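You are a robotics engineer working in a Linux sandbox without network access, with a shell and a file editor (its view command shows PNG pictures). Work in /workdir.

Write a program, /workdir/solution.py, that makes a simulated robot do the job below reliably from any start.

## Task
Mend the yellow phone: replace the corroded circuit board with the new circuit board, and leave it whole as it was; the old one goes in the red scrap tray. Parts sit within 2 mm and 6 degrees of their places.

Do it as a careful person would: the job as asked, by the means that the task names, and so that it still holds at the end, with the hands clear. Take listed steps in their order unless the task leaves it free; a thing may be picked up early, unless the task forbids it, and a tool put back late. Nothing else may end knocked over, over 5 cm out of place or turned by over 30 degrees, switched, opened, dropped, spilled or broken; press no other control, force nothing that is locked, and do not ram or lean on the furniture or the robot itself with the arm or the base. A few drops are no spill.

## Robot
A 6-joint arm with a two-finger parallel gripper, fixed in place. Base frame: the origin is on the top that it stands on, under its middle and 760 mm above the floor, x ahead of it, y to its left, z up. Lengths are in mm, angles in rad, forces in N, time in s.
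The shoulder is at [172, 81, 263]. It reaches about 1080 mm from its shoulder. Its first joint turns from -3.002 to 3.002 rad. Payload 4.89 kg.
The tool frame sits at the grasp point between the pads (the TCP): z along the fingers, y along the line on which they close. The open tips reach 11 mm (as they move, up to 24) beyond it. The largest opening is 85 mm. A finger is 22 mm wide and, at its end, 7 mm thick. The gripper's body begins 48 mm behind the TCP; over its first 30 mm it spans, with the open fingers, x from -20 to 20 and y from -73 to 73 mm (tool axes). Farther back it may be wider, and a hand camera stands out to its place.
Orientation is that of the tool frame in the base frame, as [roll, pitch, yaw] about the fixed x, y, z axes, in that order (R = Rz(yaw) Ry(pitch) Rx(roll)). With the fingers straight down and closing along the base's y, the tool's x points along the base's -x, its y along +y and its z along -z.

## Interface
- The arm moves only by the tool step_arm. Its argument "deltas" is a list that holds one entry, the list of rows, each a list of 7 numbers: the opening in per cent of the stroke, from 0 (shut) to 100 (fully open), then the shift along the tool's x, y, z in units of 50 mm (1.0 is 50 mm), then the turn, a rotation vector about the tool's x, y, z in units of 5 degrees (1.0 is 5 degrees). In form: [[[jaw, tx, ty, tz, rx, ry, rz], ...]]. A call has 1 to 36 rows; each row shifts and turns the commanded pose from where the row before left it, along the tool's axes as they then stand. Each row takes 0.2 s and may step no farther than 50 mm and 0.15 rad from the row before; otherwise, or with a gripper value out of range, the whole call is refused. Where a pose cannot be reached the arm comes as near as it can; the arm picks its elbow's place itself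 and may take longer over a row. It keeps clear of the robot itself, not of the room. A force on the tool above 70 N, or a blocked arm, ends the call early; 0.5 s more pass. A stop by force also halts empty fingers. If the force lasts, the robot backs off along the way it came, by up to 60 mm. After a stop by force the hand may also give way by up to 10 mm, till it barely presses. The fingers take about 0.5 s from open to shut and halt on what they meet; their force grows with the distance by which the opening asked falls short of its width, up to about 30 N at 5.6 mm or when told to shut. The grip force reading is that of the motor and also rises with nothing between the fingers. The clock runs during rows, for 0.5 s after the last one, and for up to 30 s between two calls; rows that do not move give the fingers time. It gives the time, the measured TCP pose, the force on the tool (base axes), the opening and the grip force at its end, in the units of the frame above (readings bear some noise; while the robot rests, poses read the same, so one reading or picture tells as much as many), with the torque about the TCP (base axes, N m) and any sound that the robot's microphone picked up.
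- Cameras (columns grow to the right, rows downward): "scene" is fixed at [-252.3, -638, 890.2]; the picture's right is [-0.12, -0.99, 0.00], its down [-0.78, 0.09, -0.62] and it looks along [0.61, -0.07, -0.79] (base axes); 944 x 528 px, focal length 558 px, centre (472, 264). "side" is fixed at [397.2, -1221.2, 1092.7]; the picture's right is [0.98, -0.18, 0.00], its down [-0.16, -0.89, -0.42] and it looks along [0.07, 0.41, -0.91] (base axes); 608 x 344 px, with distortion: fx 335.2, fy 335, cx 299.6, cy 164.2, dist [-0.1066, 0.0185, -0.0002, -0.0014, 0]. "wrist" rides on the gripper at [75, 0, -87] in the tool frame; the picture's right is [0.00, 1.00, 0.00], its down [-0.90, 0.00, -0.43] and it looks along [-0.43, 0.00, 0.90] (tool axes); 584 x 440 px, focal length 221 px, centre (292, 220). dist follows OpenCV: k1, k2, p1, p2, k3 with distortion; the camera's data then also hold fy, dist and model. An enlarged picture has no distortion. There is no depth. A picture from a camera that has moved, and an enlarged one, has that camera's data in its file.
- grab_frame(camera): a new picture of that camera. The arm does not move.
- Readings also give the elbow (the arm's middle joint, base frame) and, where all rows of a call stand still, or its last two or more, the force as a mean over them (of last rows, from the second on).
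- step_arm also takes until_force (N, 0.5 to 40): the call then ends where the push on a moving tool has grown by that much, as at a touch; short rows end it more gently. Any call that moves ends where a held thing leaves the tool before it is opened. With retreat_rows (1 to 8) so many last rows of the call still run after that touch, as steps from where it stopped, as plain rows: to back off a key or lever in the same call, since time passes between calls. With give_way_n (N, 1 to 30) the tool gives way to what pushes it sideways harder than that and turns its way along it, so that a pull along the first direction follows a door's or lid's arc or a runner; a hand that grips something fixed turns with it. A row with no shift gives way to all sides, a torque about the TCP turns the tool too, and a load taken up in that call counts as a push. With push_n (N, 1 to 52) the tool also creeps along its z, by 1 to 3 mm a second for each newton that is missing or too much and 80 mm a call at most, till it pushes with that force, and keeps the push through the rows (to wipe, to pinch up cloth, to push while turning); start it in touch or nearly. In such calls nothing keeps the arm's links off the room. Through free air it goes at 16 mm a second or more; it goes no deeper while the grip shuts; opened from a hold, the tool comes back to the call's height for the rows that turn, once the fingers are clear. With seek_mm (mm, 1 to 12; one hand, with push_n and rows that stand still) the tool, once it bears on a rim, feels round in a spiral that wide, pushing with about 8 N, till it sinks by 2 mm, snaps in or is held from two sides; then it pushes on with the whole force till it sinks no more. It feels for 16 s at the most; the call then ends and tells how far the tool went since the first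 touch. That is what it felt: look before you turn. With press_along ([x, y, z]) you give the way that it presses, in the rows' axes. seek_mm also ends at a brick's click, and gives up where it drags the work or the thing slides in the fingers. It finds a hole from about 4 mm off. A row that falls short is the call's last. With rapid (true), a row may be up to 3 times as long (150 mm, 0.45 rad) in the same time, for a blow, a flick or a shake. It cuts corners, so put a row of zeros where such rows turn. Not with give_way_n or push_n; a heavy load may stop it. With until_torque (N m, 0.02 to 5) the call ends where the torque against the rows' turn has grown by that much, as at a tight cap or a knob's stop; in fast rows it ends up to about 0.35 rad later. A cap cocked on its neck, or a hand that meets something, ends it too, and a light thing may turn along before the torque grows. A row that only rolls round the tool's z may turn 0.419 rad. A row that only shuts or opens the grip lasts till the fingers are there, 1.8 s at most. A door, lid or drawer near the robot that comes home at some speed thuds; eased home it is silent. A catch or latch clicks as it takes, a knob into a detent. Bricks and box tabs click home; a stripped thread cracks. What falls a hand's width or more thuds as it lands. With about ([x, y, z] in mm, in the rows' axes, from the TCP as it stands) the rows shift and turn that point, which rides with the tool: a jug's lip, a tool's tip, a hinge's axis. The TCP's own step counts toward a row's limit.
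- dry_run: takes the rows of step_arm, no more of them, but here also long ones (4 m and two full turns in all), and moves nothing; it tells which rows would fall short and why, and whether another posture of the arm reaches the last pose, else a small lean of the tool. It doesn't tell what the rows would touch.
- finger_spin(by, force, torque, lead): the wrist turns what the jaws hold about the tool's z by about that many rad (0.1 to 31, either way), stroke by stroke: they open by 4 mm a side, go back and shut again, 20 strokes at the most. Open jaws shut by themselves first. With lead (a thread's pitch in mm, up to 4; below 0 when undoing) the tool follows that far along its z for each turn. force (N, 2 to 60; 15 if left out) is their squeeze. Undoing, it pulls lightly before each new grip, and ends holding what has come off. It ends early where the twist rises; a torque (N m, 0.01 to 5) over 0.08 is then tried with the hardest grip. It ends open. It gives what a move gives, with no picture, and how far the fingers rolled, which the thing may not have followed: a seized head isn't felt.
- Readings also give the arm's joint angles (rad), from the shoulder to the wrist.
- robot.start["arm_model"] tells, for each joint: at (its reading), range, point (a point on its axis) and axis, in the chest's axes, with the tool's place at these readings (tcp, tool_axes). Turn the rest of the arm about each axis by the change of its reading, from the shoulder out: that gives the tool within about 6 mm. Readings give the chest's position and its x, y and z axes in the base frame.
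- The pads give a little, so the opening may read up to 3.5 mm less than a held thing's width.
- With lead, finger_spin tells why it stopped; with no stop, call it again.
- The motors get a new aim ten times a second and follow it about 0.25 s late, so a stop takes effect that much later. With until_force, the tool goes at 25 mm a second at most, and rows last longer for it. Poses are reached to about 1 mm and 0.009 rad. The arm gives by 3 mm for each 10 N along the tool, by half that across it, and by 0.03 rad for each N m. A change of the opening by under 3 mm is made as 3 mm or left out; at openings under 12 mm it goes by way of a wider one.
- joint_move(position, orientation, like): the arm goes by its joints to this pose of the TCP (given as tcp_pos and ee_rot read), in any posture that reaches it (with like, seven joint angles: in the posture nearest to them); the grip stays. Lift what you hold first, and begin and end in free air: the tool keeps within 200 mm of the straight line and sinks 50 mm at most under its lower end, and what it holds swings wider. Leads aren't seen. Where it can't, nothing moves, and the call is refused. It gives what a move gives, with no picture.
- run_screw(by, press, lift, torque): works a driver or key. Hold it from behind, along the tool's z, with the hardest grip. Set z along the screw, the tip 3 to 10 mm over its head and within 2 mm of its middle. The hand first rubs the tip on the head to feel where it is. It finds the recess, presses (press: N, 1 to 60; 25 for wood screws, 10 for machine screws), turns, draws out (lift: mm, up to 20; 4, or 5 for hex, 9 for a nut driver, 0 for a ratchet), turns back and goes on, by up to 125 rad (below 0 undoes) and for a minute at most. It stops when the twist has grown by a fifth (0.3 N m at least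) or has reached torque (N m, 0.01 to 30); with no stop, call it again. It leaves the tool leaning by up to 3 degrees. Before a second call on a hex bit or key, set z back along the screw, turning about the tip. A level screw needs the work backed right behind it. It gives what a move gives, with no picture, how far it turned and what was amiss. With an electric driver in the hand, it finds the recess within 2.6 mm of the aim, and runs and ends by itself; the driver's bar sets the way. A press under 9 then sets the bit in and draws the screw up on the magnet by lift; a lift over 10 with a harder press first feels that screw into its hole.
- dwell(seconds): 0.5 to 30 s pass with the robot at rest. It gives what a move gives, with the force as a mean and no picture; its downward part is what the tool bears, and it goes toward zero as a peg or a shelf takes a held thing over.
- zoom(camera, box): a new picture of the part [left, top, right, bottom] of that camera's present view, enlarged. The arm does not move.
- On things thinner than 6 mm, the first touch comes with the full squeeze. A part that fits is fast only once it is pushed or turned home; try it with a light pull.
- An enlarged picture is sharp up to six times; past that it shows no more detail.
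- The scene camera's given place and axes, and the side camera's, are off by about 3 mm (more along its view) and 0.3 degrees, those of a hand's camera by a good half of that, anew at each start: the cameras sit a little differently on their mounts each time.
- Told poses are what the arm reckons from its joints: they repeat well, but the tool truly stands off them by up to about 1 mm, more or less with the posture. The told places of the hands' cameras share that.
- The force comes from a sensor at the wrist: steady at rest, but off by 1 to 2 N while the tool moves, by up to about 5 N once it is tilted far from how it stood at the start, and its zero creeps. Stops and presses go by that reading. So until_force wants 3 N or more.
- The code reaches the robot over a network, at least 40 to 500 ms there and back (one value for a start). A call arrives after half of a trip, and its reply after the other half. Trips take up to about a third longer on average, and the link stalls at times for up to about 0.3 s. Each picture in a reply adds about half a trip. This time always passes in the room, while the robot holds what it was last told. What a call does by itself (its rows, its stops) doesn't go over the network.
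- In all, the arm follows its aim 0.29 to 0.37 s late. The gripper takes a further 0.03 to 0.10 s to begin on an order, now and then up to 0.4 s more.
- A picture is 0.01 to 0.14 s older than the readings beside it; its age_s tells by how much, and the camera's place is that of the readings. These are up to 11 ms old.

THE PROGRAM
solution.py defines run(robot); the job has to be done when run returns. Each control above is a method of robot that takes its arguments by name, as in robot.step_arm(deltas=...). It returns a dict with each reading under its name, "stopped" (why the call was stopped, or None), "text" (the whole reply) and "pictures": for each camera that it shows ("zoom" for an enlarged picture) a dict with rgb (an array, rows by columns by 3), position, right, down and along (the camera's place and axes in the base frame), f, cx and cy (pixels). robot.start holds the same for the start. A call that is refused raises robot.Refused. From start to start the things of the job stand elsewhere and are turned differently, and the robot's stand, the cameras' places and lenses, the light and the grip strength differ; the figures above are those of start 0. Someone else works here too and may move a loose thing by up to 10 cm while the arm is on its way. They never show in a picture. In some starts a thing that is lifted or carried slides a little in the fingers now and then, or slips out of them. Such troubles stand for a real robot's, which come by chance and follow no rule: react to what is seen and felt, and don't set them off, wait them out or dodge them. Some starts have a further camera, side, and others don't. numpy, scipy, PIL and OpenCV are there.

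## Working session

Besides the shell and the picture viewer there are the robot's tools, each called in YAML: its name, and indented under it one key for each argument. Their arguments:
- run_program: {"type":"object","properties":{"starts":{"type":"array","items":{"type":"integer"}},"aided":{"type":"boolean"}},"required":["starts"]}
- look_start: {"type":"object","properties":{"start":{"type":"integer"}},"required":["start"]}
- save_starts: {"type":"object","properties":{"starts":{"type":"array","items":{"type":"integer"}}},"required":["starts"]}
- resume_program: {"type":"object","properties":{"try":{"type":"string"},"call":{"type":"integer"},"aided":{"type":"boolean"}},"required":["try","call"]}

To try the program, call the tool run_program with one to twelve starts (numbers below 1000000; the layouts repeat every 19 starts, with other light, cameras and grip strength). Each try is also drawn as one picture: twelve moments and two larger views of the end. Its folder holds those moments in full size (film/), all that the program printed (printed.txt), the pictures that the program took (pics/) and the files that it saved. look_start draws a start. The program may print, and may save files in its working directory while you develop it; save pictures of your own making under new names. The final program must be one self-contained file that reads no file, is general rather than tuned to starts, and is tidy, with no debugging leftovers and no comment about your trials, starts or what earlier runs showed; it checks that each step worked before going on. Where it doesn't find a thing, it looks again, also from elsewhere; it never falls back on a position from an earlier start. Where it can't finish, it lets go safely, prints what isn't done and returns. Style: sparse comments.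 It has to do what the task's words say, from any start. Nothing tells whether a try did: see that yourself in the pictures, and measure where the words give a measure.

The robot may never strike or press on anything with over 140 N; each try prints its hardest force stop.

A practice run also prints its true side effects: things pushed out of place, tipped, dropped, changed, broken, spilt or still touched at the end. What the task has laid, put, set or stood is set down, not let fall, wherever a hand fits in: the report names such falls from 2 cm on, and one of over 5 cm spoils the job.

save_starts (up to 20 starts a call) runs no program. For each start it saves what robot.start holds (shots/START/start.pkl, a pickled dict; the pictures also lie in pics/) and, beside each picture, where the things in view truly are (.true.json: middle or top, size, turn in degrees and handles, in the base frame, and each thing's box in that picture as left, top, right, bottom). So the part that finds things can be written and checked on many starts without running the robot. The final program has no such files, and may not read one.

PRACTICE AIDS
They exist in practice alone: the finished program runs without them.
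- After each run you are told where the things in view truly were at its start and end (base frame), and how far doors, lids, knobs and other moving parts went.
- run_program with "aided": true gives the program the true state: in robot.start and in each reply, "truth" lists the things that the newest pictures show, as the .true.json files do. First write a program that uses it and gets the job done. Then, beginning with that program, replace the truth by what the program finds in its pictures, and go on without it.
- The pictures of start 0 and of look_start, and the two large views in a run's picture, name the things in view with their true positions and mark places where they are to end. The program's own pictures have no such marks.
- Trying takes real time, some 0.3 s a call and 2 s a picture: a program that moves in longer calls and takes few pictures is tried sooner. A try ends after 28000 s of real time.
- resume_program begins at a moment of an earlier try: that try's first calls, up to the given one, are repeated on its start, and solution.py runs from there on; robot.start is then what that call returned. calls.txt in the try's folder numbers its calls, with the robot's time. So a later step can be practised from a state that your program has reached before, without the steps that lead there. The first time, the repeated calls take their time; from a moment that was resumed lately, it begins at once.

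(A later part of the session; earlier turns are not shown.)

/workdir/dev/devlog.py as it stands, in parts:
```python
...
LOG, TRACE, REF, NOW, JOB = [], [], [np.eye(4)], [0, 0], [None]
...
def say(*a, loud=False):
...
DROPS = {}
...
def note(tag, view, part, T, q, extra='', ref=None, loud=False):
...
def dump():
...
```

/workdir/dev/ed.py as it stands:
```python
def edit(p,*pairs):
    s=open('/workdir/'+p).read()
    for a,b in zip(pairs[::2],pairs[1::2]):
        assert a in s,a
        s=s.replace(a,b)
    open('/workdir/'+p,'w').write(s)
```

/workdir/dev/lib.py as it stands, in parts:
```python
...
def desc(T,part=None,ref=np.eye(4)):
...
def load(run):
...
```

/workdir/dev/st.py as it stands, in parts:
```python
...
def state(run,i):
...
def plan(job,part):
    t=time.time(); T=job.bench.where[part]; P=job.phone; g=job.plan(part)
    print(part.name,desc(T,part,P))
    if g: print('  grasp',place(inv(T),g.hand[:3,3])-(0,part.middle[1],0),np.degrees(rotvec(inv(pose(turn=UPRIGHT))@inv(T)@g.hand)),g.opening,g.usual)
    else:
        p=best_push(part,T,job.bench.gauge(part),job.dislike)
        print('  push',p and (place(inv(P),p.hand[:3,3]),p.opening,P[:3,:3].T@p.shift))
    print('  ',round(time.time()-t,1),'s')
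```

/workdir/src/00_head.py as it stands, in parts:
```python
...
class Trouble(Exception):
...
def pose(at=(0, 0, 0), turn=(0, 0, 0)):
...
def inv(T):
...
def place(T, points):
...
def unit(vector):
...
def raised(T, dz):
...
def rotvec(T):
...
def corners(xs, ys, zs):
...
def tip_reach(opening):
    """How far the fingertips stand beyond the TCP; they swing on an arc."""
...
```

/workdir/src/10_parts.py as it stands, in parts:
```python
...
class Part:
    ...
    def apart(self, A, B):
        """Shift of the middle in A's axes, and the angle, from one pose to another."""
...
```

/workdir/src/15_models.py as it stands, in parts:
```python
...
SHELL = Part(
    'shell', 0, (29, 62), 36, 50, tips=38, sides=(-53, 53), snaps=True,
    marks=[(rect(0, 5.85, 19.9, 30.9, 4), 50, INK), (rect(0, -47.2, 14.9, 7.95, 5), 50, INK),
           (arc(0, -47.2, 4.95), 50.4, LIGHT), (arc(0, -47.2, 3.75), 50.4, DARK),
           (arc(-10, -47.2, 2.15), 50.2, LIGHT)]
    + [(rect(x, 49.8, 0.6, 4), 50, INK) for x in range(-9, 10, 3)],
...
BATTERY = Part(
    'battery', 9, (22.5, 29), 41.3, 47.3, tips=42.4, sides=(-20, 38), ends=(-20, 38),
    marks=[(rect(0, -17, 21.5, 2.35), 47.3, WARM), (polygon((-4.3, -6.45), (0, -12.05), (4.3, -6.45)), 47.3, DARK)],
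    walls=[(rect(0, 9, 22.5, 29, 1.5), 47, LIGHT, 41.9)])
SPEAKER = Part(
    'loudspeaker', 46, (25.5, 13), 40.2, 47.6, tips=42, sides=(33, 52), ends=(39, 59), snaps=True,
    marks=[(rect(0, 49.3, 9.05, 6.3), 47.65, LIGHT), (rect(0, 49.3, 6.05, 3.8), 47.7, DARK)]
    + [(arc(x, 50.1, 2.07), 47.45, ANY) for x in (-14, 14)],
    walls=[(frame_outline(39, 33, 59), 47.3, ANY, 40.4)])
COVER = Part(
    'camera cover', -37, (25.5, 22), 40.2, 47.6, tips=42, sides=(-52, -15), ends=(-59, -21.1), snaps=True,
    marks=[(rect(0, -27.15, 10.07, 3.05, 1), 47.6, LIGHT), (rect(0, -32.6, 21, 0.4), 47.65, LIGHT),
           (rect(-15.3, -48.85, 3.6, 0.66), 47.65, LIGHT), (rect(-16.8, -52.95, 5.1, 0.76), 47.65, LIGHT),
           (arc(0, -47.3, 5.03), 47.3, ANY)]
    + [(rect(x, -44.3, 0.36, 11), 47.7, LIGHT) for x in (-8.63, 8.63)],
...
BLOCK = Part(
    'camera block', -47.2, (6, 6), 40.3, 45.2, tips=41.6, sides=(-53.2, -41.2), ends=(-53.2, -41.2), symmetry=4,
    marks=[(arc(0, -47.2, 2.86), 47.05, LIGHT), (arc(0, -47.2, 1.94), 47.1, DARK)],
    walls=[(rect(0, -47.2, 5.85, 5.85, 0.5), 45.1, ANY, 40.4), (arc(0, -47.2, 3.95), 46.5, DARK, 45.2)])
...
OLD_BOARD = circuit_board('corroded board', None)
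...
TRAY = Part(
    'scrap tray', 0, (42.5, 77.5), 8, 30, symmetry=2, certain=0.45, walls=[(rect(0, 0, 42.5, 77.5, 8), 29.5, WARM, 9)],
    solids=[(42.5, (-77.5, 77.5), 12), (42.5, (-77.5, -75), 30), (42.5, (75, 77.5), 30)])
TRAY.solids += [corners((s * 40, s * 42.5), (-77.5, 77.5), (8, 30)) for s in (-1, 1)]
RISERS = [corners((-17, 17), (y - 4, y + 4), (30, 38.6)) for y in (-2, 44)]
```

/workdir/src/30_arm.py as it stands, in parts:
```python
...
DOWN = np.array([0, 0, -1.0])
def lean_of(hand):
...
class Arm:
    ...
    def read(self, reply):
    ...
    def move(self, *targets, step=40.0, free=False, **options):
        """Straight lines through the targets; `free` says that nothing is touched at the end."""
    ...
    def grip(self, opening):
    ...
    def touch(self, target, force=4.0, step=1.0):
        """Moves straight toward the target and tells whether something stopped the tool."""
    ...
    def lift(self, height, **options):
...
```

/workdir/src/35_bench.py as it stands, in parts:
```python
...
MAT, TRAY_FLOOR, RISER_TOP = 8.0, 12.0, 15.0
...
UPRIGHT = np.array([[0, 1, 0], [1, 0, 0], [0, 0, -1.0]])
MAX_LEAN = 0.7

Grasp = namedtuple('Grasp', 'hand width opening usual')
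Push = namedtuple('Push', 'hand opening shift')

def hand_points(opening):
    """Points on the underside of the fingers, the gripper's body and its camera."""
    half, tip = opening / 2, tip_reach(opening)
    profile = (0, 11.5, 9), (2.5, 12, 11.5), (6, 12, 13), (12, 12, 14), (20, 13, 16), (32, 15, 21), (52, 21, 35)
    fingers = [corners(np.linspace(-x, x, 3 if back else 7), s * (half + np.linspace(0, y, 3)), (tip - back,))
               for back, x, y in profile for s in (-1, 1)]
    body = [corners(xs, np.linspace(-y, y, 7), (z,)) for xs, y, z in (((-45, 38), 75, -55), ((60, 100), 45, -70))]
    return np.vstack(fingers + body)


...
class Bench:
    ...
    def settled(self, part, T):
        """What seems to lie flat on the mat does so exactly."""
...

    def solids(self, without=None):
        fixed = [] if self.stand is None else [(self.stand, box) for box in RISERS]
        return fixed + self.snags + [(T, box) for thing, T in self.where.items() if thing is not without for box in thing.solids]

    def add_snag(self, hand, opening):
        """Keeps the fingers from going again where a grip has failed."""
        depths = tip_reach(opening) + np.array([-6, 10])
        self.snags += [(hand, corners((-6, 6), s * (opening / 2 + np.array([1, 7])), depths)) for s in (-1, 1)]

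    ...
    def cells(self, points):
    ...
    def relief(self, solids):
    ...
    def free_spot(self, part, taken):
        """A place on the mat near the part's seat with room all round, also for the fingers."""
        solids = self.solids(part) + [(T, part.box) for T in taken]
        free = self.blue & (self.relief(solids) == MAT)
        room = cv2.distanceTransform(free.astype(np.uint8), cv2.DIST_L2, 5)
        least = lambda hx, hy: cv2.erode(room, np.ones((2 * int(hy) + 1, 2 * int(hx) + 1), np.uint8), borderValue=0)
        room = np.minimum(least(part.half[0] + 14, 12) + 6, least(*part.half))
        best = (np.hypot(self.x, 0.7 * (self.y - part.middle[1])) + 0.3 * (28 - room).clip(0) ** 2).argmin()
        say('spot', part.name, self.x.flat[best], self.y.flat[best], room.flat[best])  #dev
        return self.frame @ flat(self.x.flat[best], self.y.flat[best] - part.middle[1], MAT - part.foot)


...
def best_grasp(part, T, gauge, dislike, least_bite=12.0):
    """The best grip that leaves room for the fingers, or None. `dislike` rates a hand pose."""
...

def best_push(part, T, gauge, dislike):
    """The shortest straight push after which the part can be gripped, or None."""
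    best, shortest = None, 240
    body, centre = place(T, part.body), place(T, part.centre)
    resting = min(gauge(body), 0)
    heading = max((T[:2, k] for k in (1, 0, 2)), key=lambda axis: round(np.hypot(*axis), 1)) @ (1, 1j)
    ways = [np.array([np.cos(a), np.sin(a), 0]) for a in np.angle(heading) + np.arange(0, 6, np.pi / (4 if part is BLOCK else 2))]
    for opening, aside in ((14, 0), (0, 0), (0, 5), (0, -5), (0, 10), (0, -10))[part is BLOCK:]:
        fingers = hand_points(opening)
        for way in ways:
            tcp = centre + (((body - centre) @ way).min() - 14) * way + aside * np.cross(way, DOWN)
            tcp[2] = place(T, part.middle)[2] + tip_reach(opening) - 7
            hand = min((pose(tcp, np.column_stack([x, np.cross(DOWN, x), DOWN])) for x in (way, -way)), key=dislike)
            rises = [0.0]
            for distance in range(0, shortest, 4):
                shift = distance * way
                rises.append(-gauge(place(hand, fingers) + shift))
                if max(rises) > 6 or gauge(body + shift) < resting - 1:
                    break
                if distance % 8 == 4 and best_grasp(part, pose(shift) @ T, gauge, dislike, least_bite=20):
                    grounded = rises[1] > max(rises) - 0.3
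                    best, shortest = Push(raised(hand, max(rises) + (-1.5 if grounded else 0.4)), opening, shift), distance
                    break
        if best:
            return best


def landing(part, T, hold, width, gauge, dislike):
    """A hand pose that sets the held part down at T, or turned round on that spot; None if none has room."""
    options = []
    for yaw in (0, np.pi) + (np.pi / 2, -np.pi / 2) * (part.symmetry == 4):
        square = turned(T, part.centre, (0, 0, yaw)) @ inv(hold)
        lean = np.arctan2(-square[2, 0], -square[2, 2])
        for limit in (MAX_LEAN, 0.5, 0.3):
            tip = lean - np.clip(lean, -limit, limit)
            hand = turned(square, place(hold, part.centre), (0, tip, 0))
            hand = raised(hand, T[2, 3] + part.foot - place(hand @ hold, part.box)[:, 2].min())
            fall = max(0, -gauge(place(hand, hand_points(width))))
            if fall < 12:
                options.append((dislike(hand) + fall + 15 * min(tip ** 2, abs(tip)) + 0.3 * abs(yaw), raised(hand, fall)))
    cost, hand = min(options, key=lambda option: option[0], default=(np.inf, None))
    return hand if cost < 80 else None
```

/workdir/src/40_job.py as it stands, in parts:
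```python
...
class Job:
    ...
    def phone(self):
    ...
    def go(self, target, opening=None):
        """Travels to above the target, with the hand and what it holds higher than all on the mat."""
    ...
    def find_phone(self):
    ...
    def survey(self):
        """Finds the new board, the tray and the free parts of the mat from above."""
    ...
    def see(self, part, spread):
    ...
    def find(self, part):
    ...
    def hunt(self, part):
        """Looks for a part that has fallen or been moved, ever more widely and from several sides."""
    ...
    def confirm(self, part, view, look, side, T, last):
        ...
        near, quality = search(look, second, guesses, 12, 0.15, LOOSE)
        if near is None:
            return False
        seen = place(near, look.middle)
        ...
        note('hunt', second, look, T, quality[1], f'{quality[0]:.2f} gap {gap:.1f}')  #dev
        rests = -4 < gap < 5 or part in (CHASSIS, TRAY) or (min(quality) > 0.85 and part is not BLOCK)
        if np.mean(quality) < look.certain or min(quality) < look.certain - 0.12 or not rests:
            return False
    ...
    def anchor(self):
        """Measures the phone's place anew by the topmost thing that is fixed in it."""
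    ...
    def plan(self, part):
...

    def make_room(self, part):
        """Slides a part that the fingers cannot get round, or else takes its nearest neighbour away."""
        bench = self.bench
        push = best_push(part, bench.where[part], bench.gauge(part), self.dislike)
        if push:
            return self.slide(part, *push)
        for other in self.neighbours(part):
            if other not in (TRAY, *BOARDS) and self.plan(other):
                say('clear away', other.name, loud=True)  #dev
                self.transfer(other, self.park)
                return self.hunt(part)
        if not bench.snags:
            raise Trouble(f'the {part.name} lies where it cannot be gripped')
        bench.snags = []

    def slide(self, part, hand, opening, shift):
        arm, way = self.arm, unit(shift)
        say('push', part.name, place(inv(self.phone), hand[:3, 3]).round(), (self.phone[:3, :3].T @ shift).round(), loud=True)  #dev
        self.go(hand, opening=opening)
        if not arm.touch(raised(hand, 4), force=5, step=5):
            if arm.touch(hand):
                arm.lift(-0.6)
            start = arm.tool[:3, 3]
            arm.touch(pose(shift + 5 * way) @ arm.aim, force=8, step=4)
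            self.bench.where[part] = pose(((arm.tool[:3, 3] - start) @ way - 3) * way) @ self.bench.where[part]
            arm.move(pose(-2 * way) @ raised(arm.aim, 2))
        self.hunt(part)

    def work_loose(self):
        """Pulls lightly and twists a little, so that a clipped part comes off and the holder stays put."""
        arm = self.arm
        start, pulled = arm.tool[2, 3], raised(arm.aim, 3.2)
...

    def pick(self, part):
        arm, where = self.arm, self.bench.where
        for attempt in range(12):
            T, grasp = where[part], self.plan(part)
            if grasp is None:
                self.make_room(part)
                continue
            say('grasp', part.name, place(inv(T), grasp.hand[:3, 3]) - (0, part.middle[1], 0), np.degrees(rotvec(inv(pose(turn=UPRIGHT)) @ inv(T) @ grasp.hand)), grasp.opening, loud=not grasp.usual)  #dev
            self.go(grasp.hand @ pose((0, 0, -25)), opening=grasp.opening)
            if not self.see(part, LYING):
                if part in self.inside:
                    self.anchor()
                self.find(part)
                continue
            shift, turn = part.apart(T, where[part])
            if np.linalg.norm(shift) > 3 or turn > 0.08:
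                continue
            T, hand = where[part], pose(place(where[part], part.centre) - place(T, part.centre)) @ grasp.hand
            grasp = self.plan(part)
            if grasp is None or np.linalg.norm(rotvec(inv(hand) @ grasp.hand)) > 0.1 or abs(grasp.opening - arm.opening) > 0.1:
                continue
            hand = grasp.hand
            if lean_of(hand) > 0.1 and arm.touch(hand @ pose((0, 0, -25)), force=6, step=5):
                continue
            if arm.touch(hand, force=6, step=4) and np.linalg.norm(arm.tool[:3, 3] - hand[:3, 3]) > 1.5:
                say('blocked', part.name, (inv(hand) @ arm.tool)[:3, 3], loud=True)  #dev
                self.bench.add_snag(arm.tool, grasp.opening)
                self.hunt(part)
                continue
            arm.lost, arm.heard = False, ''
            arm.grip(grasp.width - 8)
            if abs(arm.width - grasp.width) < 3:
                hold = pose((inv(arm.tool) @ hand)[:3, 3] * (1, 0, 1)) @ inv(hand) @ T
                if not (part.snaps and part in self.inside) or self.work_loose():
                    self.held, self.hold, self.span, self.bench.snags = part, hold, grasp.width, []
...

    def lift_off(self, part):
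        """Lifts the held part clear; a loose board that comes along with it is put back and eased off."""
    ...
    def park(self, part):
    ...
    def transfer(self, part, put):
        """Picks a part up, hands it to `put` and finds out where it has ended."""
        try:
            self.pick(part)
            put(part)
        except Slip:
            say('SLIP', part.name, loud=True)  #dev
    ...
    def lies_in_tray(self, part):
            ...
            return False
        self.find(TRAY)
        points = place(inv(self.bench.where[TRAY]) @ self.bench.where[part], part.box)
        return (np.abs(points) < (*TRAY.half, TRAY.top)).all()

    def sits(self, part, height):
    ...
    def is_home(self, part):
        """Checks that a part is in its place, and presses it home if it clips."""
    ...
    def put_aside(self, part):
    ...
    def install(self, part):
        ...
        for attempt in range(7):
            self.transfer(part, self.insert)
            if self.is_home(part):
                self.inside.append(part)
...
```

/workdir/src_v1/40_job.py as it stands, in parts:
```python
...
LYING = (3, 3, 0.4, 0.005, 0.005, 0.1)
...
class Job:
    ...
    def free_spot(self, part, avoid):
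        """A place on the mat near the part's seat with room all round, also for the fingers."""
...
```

```bash
cd /workdir && cp -r src src_v2 && cat > /tmp/e1.py <<'EOF'
exec(open('dev/ed.py').read())
edit('src/15_models.py',
"""    solids=[(42.5, (-77.5, 77.5), 12), (42.5, (-77.5, -75), 30), (42.5, (75, 77.5), 30)])
TRAY.solids += [corners((s * 40, s * 42.5), (-77.5, 77.5), (8, 30)) for s in (-1, 1)]""",
"""    solids=[(42.5, (-77.5, 77.5), 12), (42.5, (-79, -75), 30), (42.5, (75, 79), 30)])
TRAY.solids += [corners((s * 40, s * 44), (-77.5, 77.5), (8, 30)) for s in (-1, 1)]""")
edit('src/35_bench.py',
"""MAX_LEAN = 0.7
""", """MAX_LEAN = 0.7
# Where the parts had best wait, relative to the phone.
BERTHS = {SHELL: (-105, 45), BLOCK: (-85, -55), COVER: (100, -72), BATTERY: (100, 10), SPEAKER: (100, 83)}
""",
"""np.linspace(-x, x, 3 if back else 7), s * (half + np.linspace(0, y, 3)), (tip - back,))""",
"""np.linspace(-x, x, 3 if back else 9), s * (half + np.linspace(0, y, 3 if back else 4)), (tip - back,))""",
"""np.array([-6, 10])""", """np.array([-7, 10])""",
'''        """A place on the mat near the part's seat with room all round, also for the fingers."""
        solids = self.solids(part) + [(T, part.box) for T in taken]
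        free = self.blue & (self.relief(solids) == MAT)
        room = cv2.distanceTransform(free.astype(np.uint8), cv2.DIST_L2, 5)
''','''        """A place on the mat near the part's berth with room all round, also for the fingers."""
        solids = self.solids(part) + [(T, part.box) for T in taken]
        depth = lambda mask: cv2.distanceTransform(mask.astype(np.uint8), cv2.DIST_L2, 5)
        room = np.minimum(depth(self.relief(solids) <= MAT), depth(self.blue & self.mat) * 2.5)
''',
"""        best = (np.hypot(self.x, 0.7 * (self.y - part.middle[1])) + 0.3 * (28 - room).clip(0) ** 2).argmin()
""","""        x, y = BERTHS.get(part, (0, 0))
        best = (np.hypot(self.x - x, self.y - y) + 0.3 * (28 - room).clip(0) ** 2).argmin()
""")
s=open('src/35_bench.py').read()
a=s.index('def best_push'); b=s.index('def landing')
s=s[:a]+'''def best_push(part, T, gauge, dislike, goal):
    """The shortest straight push that brings the part to a pose which `goal` accepts, or None."""
    best, shortest = None, 240
    centre = place(T, part.centre)
    body = place(T, part.body)
    resting = min(gauge(body), 0)
    heading = max((T[:2, k] for k in (1, 0, 2)), key=lambda axis: round(np.hypot(*axis), 1)) @ (1, 1j)
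    angles = np.angle(heading) + np.arange(0, 6, np.pi / (4 if part is BLOCK else 2))
    for opening, aside in [(14, 0)] * (part is not BLOCK) + [(0, d) for d in (0, 5, -5, 10, -10, 17, -17)]:
        fingers = hand_points(opening)
        for way in np.c_[np.cos(angles), np.sin(angles), 0 * angles]:
            side = np.cross(way, DOWN)
            lane = body[np.abs((body - centre) @ side - aside) < opening / 2 + 8]
            if not len(lane):
                continue
            reach = (lane - centre) @ way
            tcp = centre + (reach.min() - 14) * way + aside * side
            tcp[2] = lane[reach < reach.min() + 4, 2].max() + tip_reach(opening) - 7
            hand = min((pose(tcp, np.column_stack([x, np.cross(DOWN, x), DOWN])) for x in (way, -way)), key=dislike)
            rises = [0.0]
            for distance in range(0, shortest, 4):
                shift = distance * way
                rises.append(-gauge(place(hand, fingers) + shift))
                if max(rises) > 6 or gauge(body + shift) < resting - 1:
                    break
                if distance % 8 == 4 and goal(pose(shift) @ T):
                    grounded = rises[1] > max(rises) - 0.3
                    best, shortest = Push(raised(hand, max(rises) + (-1.5 if grounded else 0.4)), opening, shift), distance
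                    break
        if best:
            return best


'''+s[b:]
open('src/35_bench.py','w').write(s)

s=open('src/40_job.py').read()
a=s.index('    def make_room'); b=s.index('    def work_loose')
s=s[:a]+'''    def make_room(self, part):
        """Slides a part that the fingers cannot get round to where they can, or at least to another place."""
        bench, start = self.bench, self.bench.where[part]
        gauge = bench.gauge(part)
        served = lambda T: bench.in_tray(part, T) or best_grasp(part, T, gauge, self.dislike, least_bite=20)
        moved = lambda T: np.linalg.norm(T - start) > 40 and bench.mat[bench.cells(place(T, part.centre))]
        for goal in (served, moved):
            push = best_push(part, start, gauge, self.dislike, goal)
            if push:
                return self.slide(part, *push)
        if not bench.snags:
            raise Trouble(f'the {part.name} lies where it cannot be gripped')
        bench.snags = []

    def slide(self, part, hand, opening, shift):
        arm, where, way = self.arm, self.bench.where, unit(shift)
        say('push', part.name, place(inv(self.phone), hand[:3, 3]).round(), (self.phone[:3, :3].T @ shift).round(), loud=True)  #dev
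        before = where[part]
        self.go(hand, opening=opening)
        if not arm.touch(raised(hand, 4), force=5, step=5):
            if arm.touch(hand):
                arm.lift(-0.6)
            start = arm.tool[:3, 3]
            arm.touch(pose(shift + 5 * way) @ arm.aim, force=8, step=4)
            where[part] = pose(((arm.tool[:3, 3] - start) @ way - 3) * way) @ before
            arm.move(pose(-2 * way) @ raised(arm.aim, 2))
        self.hunt(part)
        if np.linalg.norm(part.apart(before, where[part])[0]) < 3:
            self.bench.add_snag(hand, opening)

'''+s[b:]
a=s.index('    def pick'); b=s.index('    def lift_off')
s=s[:a]+'''    def pick(self, part):
        """One try at gripping a part; if it fails, the next try starts from a better footing."""
        arm, where = self.arm, self.bench.where
        T, grasp = where[part], self.plan(part)
        if grasp is None:
            return self.make_room(part)
        say('grasp', part.name, place(inv(T), grasp.hand[:3, 3]) - (0, part.middle[1], 0), np.degrees(rotvec(inv(pose(turn=UPRIGHT)) @ inv(T) @ grasp.hand)), grasp.opening, loud=not grasp.usual)  #dev
        self.go(grasp.hand @ pose((0, 0, -25)), opening=grasp.opening)
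        if not self.see(part, LYING):
            if part in self.inside:
                self.anchor()
            return self.find(part)
        shift, turn = part.apart(T, where[part])
        if np.linalg.norm(shift) > 3 or turn * part.size > 3:
            return
        hand = where[part] @ inv(T) @ grasp.hand
        if lean_of(hand) > 0.1:
            arm.touch(hand @ pose((0, 0, -25)), force=6, step=5)
        if arm.touch(hand, force=6, step=4) and np.linalg.norm(arm.tool[:3, 3] - hand[:3, 3]) > 1.5:
            say('blocked', part.name, (inv(hand) @ arm.tool)[:3, 3], loud=True)  #dev
            self.bench.add_snag(arm.tool, grasp.opening)
            return self.hunt(part)
        arm.lost, arm.heard = False, ''
        arm.grip(grasp.width - 8)
        hold = pose((inv(arm.tool) @ hand)[:3, 3] * (1, 0, 1)) @ inv(hand) @ where[part]
        if abs(arm.width - grasp.width) < 3 and (not (part.snaps and part in self.inside) or self.work_loose()):
            self.held, self.hold, self.span, self.bench.snags = part, hold, grasp.width, []
            return
        say('missed', part.name, arm.width, loud=True)  #dev
        arm.grip(grasp.opening)
        self.bench.add_snag(hand, grasp.opening)
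        self.hunt(part)

'''+s[b:]
open('src/40_job.py','w').write(s)
edit('src/40_job.py',
'''        """Picks a part up, hands it to `put` and finds out where it has ended."""
        try:
            self.pick(part)
            put(part)
''','''        """Tries to pick a part up, hands it to `put` and finds out where it has ended."""
        self.pick(part)
        if not self.held:
            return False
        try:
            self.lift_off(part)
            put(part)
''',
'''            self.find(part)

    def repeat(self, part, put, done):
        for attempt in range(8):
            if done(part):
                return
            self.transfer(part, put)
        if not done(part):
            raise Trouble(f'the {part.name} did not stay where it was put')
''','''            self.find(part)
        return True

    def repeat(self, part, put, done):
        for attempt in range(20):
            if done(part):
                return
            self.transfer(part, put)
        raise Trouble(f'the {part.name} could not be brought to its place')
''',
'''        self.find(TRAY)
        points = place(inv(self.bench.where[TRAY]) @ self.bench.where[part], part.box)
        return (np.abs(points) < (*TRAY.half, TRAY.top)).all()
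''','''        self.find(TRAY)
        T = self.bench.where[part]
        return self.bench.in_tray(part, T) and place(T, part.box)[:, 2].max() < self.phone[2, 3] + TRAY.top
''',
'''            self.transfer(part, self.insert)
            if self.is_home(part):''','''            if not any(self.transfer(part, self.insert) for _ in range(12)):
                break
            if self.is_home(part):''',
'''(min(quality) > 0.85 and part is not BLOCK)''','''(np.mean(quality) > 0.85 and part is not BLOCK)''')
edit('src/35_bench.py',
'''    def solids(self, without=None):''','''    def in_tray(self, part, T):
        return part is OLD_BOARD and (np.abs(place(inv(self.where[TRAY]) @ T, part.box)[:, :2]) < TRAY.half).all()

    def solids(self, without=None):''')
EOF
python /tmp/e1.py && python dev/build.py && cat /tmp/t6.py; grep -n "FOUND\|push\|Stopped" runs/030_start1{0,1,2,5,6}/printed.txt | cut -c1-140 | head -70
```

```text
1537 lines
exec(open('/workdir/dev/st.py').read())
for run in ('029_start0','029_start1','029_start3','029_start5','029_start6','029_start7','029_start9'):
    L=load(run+'/'); last=None
    for i,e in enumerate(L):
        if e['tag']=='hunt' and e['q']>0.8 and e['part'] is not last:
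            last=e['part']; job,e=state(run,i); job.bench.snags=[]
            if e['part'] in job.inside: job.inside.remove(e['part'])
            print(run[4:],i,end=' '); plan(job,e['part'])
job,e=state('029_start7',len(load('029_start7/'))-2); plan(job,BLOCK)
runs/030_start10/printed.txt:3:167 FOUND corroded board [108.  -0.  16.] [-0. -0. -0.]
runs/030_start10/printed.txt:4:170 push corroded board [108. -73.  38.] [ 0. 36.  0.]
runs/030_start10/printed.txt:5:188 FOUND corroded board [109.  38.  16.] [ 1.  0. -0.]
runs/030_start10/printed.txt:9:243 FOUND new board [-39.  -0.  28.] [  0. -46.  -0.]
runs/030_start10/printed.txt:11:275 FOUND new board [-39.  -0.  29.] [  1. -46.  -0.]
runs/030_start10/printed.txt:13:308 FOUND new board [-39.  -0.  28.] [  1. -46.  -0.]
runs/030_start10/printed.txt:15:339 FOUND new board [-39.  -0.  28.] [  1. -46.  -0.]
runs/030_start10/printed.txt:17:371 FOUND new board [-39.  -0.  28.] [  0. -46.  -0.]
runs/030_start10/printed.txt:19:403 FOUND new board [-39.  -0.  28.] [  1. -46.  -0.]
runs/030_start10/printed.txt:21:436 FOUND new board [-39.  -0.  29.] [  1. -46.  -0.]
runs/030_start10/printed.txt:22:436 push new board [-43. -74.  46.] [ -0. 100.   0.]
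runs/030_start10/printed.txt:23:457 FOUND new board [-67.  85.  10.] [ 1.  0. -0.]
runs/030_start10/printed.txt:24:457 push new board [-67.  12.  31.] [ 0. 12.  0.]
runs/030_start10/printed.txt:25:475 FOUND new board [-68.  99.  10.] [ 0. -0.  0.]
runs/030_start11/printed.txt:3:102 FOUND camera cover [ 43. -44.  32.] [ 0. 47. -0.]
runs/030_start11/printed.txt:7:160 FOUND block on its side [  19. -117.   12.] [   2.   -0. -128.]
runs/030_start11/printed.txt:8:160 push camera block [  40. -124.   22.] [-20.  -3.   0.]
runs/030_start11/printed.txt:9:237 FOUND block on its side [   2. -114.   12.] [   4.   -1. -144.]
runs/030_start11/printed.txt:10:237 push camera block [ -19. -121.   24.] [51. -8.  0.]
runs/030_start11/printed.txt:11:Stopped: the camera block was not found. Not done: take out the camera block; put the corroded board in the 
runs/030_start12/printed.txt:3:164 FOUND camera block [-10. -52.  47.] [ 1. -3.  2.]
runs/030_start12/printed.txt:6:298 FOUND block on its lens [-60. -68.  16.] [2. 0. 9.]
runs/030_start12/printed.txt:19:Stopped: the camera block could not be gripped. Not done: fit the camera block; fit the camera cover; fit th
runs/030_start15/printed.txt:3:61 FOUND battery [ 1.  9. 51.] [-0. -8. -0.]
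runs/030_start15/printed.txt:6:96 FOUND loudspeaker [43. 64. 31.] [ -5.  37. -18.]
runs/030_start15/printed.txt:10:177 FOUND corroded board [181.  -1.  23.] [ 0. 22. -0.]
runs/030_start15/printed.txt:12:203 FOUND corroded board [181.  -1.  24.] [ 0. 23.  0.]
runs/030_start15/printed.txt:14:227 FOUND corroded board [181.  -1.  23.] [ 0. 22. -0.]
runs/030_start15/printed.txt:16:251 FOUND corroded board [181.  -1.  23.] [ 0. 22. -0.]
runs/030_start15/printed.txt:18:275 FOUND corroded board [181.  -1.  23.] [ 0. 23. -0.]
runs/030_start15/printed.txt:20:300 FOUND corroded board [181.  -1.  23.] [ 0. 22. -0.]
runs/030_start15/printed.txt:22:324 FOUND corroded board [181.  -1.  23.] [ 0. 22. -0.]
runs/030_start15/printed.txt:24:348 FOUND corroded board [182.  -1.  24.] [ 0. 23. -0.]
runs/030_start15/printed.txt:28:362 FOUND battery [96. 12. 14.] [-1. -1. -0.]
runs/030_start15/printed.txt:29:368 FOUND corroded board [181.  -1.  23.] [ 0. 22. -0.]
runs/030_start15/printed.txt:31:392 FOUND corroded board [181.  -1.  23.] [ 0. 22. -0.]
runs/030_start15/printed.txt:33:416 FOUND corroded board [181.  -1.  23.] [ 0. 23.  0.]
runs/030_start15/printed.txt:34:416 push corroded board [181. -74.  41.] [  0. 100.   0.]
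runs/030_start15/printed.txt:35:426 FOUND corroded board [182.  -1.  23.] [-0. 22. -0.]
runs/030_start15/printed.txt:37:451 FOUND corroded board [181.  -1.  23.] [ 0. 22. -0.]
runs/030_start15/printed.txt:38:Stopped: the corroded board could not be gripped. Not done: put the corroded board in the tray; fit the new 
runs/030_start16/printed.txt:3:156 FOUND corroded board [110.   0.  17.] [-1. -0. -0.]
runs/030_start16/printed.txt:4:159 push corroded board [110.  73.  38.] [ -0. -52.   0.]
runs/030_start16/printed.txt:5:176 FOUND corroded board [110.  -1.  16.] [-1.  0.  0.]
runs/030_start16/printed.txt:6:176 push corroded board [149.  -1.  35.] [-12.  -0.   0.]
runs/030_start16/printed.txt:7:191 FOUND corroded board [110.  -1.  16.] [-1.  0.  0.]
runs/030_start16/printed.txt:8:191 push corroded board [149.  -1.  35.] [-12.  -0.   0.]
runs/030_start16/printed.txt:9:206 FOUND corroded board [110.  -1.  16.] [-1.  0. -0.]
runs/030_start16/printed.txt:10:206 push corroded board [149.  -1.  35.] [-12.   0.   0.]
runs/030_start16/printed.txt:11:222 FOUND corroded board [110.  -1.  16.] [-1.  0.  0.]
runs/030_start16/printed.txt:12:222 push corroded board [149.  -1.  35.] [-12.  -0.   0.]
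runs/030_start16/printed.txt:13:237 FOUND corroded board [110.  -1.  17.] [-1. -0.  0.]
runs/030_start16/printed.txt:14:237 push corroded board [149.  -1.  35.] [-12.   0.   0.]
runs/030_start16/printed.txt:15:253 FOUND corroded board [110.  -1.  16.] [-1.  0.  0.]
runs/030_start16/printed.txt:18:Stopped: the corroded board was not found. Not done: put the corroded board in the tray; fit the new board; 
```

```bash
cd /workdir && cat > /tmp/e2.py <<'EOF'
exec(open('dev/ed.py').read())
edit('src/40_job.py',
'''        if lean_of(hand) > 0.1:
            arm.touch(hand @ pose((0, 0, -25)), force=6, step=5)
        if arm.touch(hand, force=6, step=4) and np.linalg.norm(arm.tool[:3, 3] - hand[:3, 3]) > 1.5:
''','''        way = [hand @ pose((0, 0, -25))] * bool(lean_of(hand) > 0.1) + [hand]
        if any(arm.touch(target, force=6, step=4) for target in way) and np.linalg.norm((arm.tool - hand)[:3, 3]) > 1.5:
''')
s=open('dev/st.py').read()
s=s.replace("""        p=best_push(part,T,job.bench.gauge(part),job.dislike)
        print('  push',p and (place(inv(P),p.hand[:3,3]),p.opening,P[:3,:3].T@p.shift))
""","""        job.slide=lambda part,hand,opening,shift: print('  push',place(inv(P),hand[:3,3]),opening,P[:3,:3].T@shift)
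        try: job.make_room(part)
        except Trouble as t: print('  ',t)
""")
open('dev/st.py','w').write(s)
EOF
python /tmp/e2.py; python dev/build.py; cat > /tmp/t7.py <<'EOF'
exec(open('/workdir/dev/st.py').read())
for run in ('030_start10','030_start11','030_start12','030_start15','030_start16'):
    L=load(run+'/'); last=None
    for i,e in enumerate(L):
        if e['tag']=='hunt' and e['q']>0.72:
            c=place(e['T'],e['part'].centre)
            if last is not None and np.linalg.norm(c-last)<4: continue
            last=c; job,e=state(run,i); job.bench.snags=[]
            part=e['part']
            for look,side in BLOCK.looks[1:]:
                if look.name==part.name: job.bench.where[BLOCK]=job.bench.settled(look,e['T'])@side; part=BLOCK
            if part in job.inside: job.inside.remove(part)
            print(run[4:],i,end=' '); plan(job,part)
job,e=state('030_start10',12)
for p in (SHELL,BATTERY,SPEAKER,COVER,BLOCK):
    T=job.bench.free_spot(p,[]); job.bench.where[p]=T; print(p.name,desc(T,p,job.phone))
EOF
python /tmp/t7.py; cat dev/lib.py
```

```text
1536 lines
start10 22 corroded board [107.85  -0.14  16.49] rot [-0.5 -0.2 -0.2]
  push [107.57 -73.15  37.93] 14 [ 0.23 60.    0.  ]
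   0.4 s
start10 31 corroded board [108.74  37.62  15.79] rot [ 0.5  0.1 -0.1]
   the corroded board lies where it cannot be gripped
import glob,pickle,sys,time
src=''.join(open(f).read() for f in sorted(glob.glob('/workdir/src/*.py')))
exec(compile(src,'src','exec'))
np.set_printoptions(precision=2,suppress=True,linewidth=170)
def desc(T,part=None,ref=np.eye(4)):
    D=inv(ref)@T
    p=D[:3,3] if part is None else place(D,part.middle)
    return f"{np.round(p,2)} rot {np.round(np.degrees(rotvec(D)),1)}"
def overlay(view,items):
    im=view.rgb.astype(np.uint8)[:,:,::-1].copy()
    im[view.clear==0]//=2
    for part,T,col in items:
        if T is None: continue
        e=Edges(view,part,T,.9)
        uv=view.project(place(T,e.points))
        good=e.found&(np.abs(e.offset)<2.2*e.sigma+.1)
        for p,g in zip(uv,good): cv2.circle(im,tuple(int(round(v*8)) for v in p),8,col if g else (0,0,255),-1,cv2.LINE_AA,3)
    return im
def montage(ims,cols,out='/tmp/m.png'):
    H=max(i.shape[0] for i in ims); W=max(i.shape[1] for i in ims)
    M=np.zeros((H*((len(ims)+cols-1)//cols),W*cols,3),np.uint8)
    for k,i in enumerate(ims): M[(k//cols)*H:(k//cols)*H+i.shape[0],(k%cols)*W:(k%cols)*W+i.shape[1]]=i
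    cv2.imwrite(out,M)
PARTS={l.name:l for p in list(globals().values()) if isinstance(p,Part) for l,_ in p.looks}
def load(run):
    d=glob.glob(f'/workdir/runs/{run}'+('' if run.endswith('/') else '*'))[0]
    L=pickle.load(open(d+'/log.pkl','rb'))
    for e in L:
        v=View.__new__(View); v.rgb=e['rgb'].astype(np.float32)
        v.clear=np.unpackbits(e['clear'])[:v.rgb.shape[0]*v.rgb.shape[1]].reshape(v.rgb.shape[:2])
        for k in('told','focal','centre','dist','mount','tool'): setattr(v,k,e[k])
        e['view']=v; e['part']=PARTS.get(e['part'])
    return LTraceback (most recent call last):
  File "/tmp/t7.py", line 13, in <module>
    print(run[4:],i,end=' '); plan(job,part)
                              ~~~~^^^^^^^^^^
  File "<string>", line 18, in plan
UnboundLocalError: cannot access local variable 't' where it is not associated with a value
```

```bash
cd /workdir && sed -i 's/except Trouble as t: print(.  .,t)/except Trouble as tr: print("  ",tr)/' dev/st.py && grep -n "c[0-9]* \[3[0-9]\]\|grasp corr" runs/030_start10/trace.txt | cut -c1-170 | head -20; python /tmp/t7.py
```

```text
108:## 146 c86 grasp corroded board [ 0.    0.   57.36] [0. 0. 0.] 60.00
140:## 184 c108 [30] scan corroded board [108.9  37.8  15.6] r[0.1 0.9 0. ] 0.99 
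142:## 188 c110 [31] hunt corroded board [108.7  37.6  15.8] r[ 0.5  0.1 -0.1] 0.98 0.98 gap -1.0
144:## 188 c110 [32] review battery [97.9  9.6 14.1] r[-0.   0.  -0.2] 0.42 
145:## 188 c110 [33] review battery [185.3 -58.4  14. ] r[-0.  -0.  -0.1] 0.43 
146:## 188 c110 [34] review scrap tray [202.    0.   30.2] r[-0.3  0.1  0.4] 0.51 
147:## 188 c110 [35] review scrap tray [201.9   0.   30.2] r[-0.3  0.1  0.3] 0.52 
148:## 188 c110 [36] review loudspeaker  0.00 
149:## 188 c110 [37] review loudspeaker [ 97.5 105.8  15.5] r[ 0.  -0.   9.6] 0.98 
150:## 188 c110 [38] review camera cover [ 95.4 -60.2  15.3] r[0. 0. 0.] 0.77 
151:## 188 c110 grasp corroded board [ 0.   14.67 56.36] [ 0.  0. -0.] 60.00
153:## 191 c112 [39] see corroded board [108.7  37.5  15.5] r[ 0.5 -0.1 -0. ] 0.89 
start10 22 corroded board [107.85  -0.14  16.49] rot [-0.5 -0.2 -0.2]
  push [107.57 -73.15  37.93] 14 [ 0.23 60.    0.  ]
   0.5 s
start10 31 corroded board [108.74  37.62  15.79] rot [ 0.5  0.1 -0.1]
   the corroded board lies where it cannot be gripped
   1.0 s
start10 46 new board [-38.73  -0.18  27.94] rot [  0.5 -45.9  -0.1]
  push [-38.09 -73.31  58.93] 14 [-0.04 44.    0.  ]
   12.4 s
start10 93 new board [-67.45  85.47  10.25] rot [ 0.7  0.1 -0. ]
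  push [-67.48  12.47  30.53] 14 [ 0. 12.  0.]
   0.2 s
start10 96 new board [-67.67  99.25   9.6 ] rot [0.  0.  0.2]
  grasp [ 0.   44.   56.36] [0. 0. 0.] 60.0 False
   0.0 s
start11 17 camera cover [ 43.13 -44.2   32.3 ] rot [ 0.3 47.1 -0.4]
  grasp [-2.75 -3.05 64.29] [ -5.52  -5.52 -89.88] 46.9 False
   0.2 s
start11 33 camera block [  17.68 -118.72    5.92] rot [ 97.   47.1 -94.7]
  push [   3.27 -104.54   30.29] 0 [ 3.17 -2.44  0.  ]
   0.2 s
start11 35 camera block [   0.62 -115.93    6.63] rot [ 108.6   33.2 -104.2]
  push [  16.1  -104.78   30.29] 0 [-16.23 -11.69   0.  ]
   1.2 s
start11 47 camera block [-17.41 -64.61  32.59] rot [  -0.4 -176.7  -31.8]
   the camera block lies where it cannot be gripped
   0.6 s
start11 48 camera block [ 17.69 -65.11  30.77] rot [ -1.7 175.7  30.3]
   the camera block lies where it cannot be gripped
   0.6 s
start11 53 camera block [   0.58 -115.72    6.3 ] rot [ 109.4   33.5 -103.7]
  push [  16.15 -104.55   30.29] 0 [-16.25 -11.65   0.  ]
   1.2 s
start11 55 camera block [  10.84 -113.86    6.62] rot [ 91.1  53.1 -94.2]
  push [  31.83 -107.28   30.29] 0 [-27.29  -6.25   0.  ]
   2.4 s
start11 67 camera block [ 16.35 -69.86  33.09] rot [ 98.5 112.9 -68.1]
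  grasp [-24.45   0.    39.13] [-71.52  71.52  67.81] 21.0 False
   0.2 s
start11 72 camera block [  11.1  -113.58    6.32] rot [ 92.5  52.2 -93. ]
  push [  31.97 -107.13   30.29] 0 [-27.32  -6.12   0.  ]
   2.4 s
start12 21 camera block [-10.06 -52.01  46.99] rot [ 1.1 -3.5  2.1]
  grasp [-0.   -0.   65.65] [-0.  0. -0.] 21 True
   0.1 s
start12 46 camera block [-59.74 -67.7    9.9 ] rot [-13.4 179.5   0. ]
  grasp [-10.06   0.    20.6 ] [-104.03  104.03   37.97] 21.0 False
   0.2 s
start15 12 battery [ 1.17  8.86 50.9 ] rot [-0.3 -8.2 -0.3]
  grasp [-0.    0.   63.88] [-0. -0.  0.] 54.0 True
   0.1 s
start15 18 loudspeaker [42.87 63.52 31.35] rot [ -5.2  36.6 -18.1]
  grasp [ 5.25  3.   65.87] [  0.  -0. -90.] 29 False
   0.3 s
start15 30 corroded board [181.18  -0.9   23.47] rot [ 0.2 22.5 -0. ]
  push [143.01  -0.86  54.43] 14 [ 4. -0.  0.]
   0.1 s
start15 94 battery [96.24 11.65 14.  ] rot [ 0.   0.  -0.1]
  grasp [ 0.    0.   63.88] [0. 0. 0.] 54.0 True
   0.1 s
start15 101 corroded board [181.4   -0.89  23.12] rot [ 0.1 22.3 -0. ]
  push [143.19  -0.86  54.43] 14 [ 4. -0.  0.]
   0.1 s
start16 22 corroded board [109.96   0.13  16.51] rot [-0.7 -0.2 -0.2]
   the corroded board lies where it cannot be gripped
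   0.6 s
start16 86 corroded board [52.58 77.67 29.63] rot [-17.5  12.5 -71. ]
  grasp [ 0.    0.   57.36] [ 0. -0.  0.] 60.0 True
   0.1 s
shell [-105.   45.   22.] rot [0. 0. 0.]
battery [100.  10.  14.] rot [0. 0. 0.]
loudspeaker [99.  83.  15.4] rot [0. 0. 0.]
camera cover [ 99.  -72.   15.4] rot [0. 0. 0.]
camera block [-85.  -55.   12.9] rot [0. 0. 0.]
```

```bash
cd /workdir && cat > dev/x3.py <<'EOF'
def drop_test(job, part, k):
    def put(part):
        if k % 2:
            job.go(job.phone @ inv(job.hold))
        DROPS.clear(); DROPS.update({'p': 1.0, 'seed': 5})
        if k % 2: job.park(part)
        else: job.go(job.phone @ inv(job.hold))
        job.park(part)
    t = NOW[0]
    while not job.transfer(part, put): pass
    DROPS.clear()
    job.put_aside(part)
    print('== OK', k, round(NOW[0] - t))


def run(robot):
    job = Job(robot)
    try:
        job.find_phone(); job.survey()
        for part in (SHELL, BATTERY, SPEAKER, COVER, BLOCK): job.put_aside(part)
        for k in range(7):
            drop_test(job, BLOCK, k)
    except Trouble as t:
        print('Stopped', t); note('end', job.arm.look(), None, None, 0)
    finally:
        dump()
EOF
python dev/build.py dev/x3.py
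```

```text
1564 lines
```

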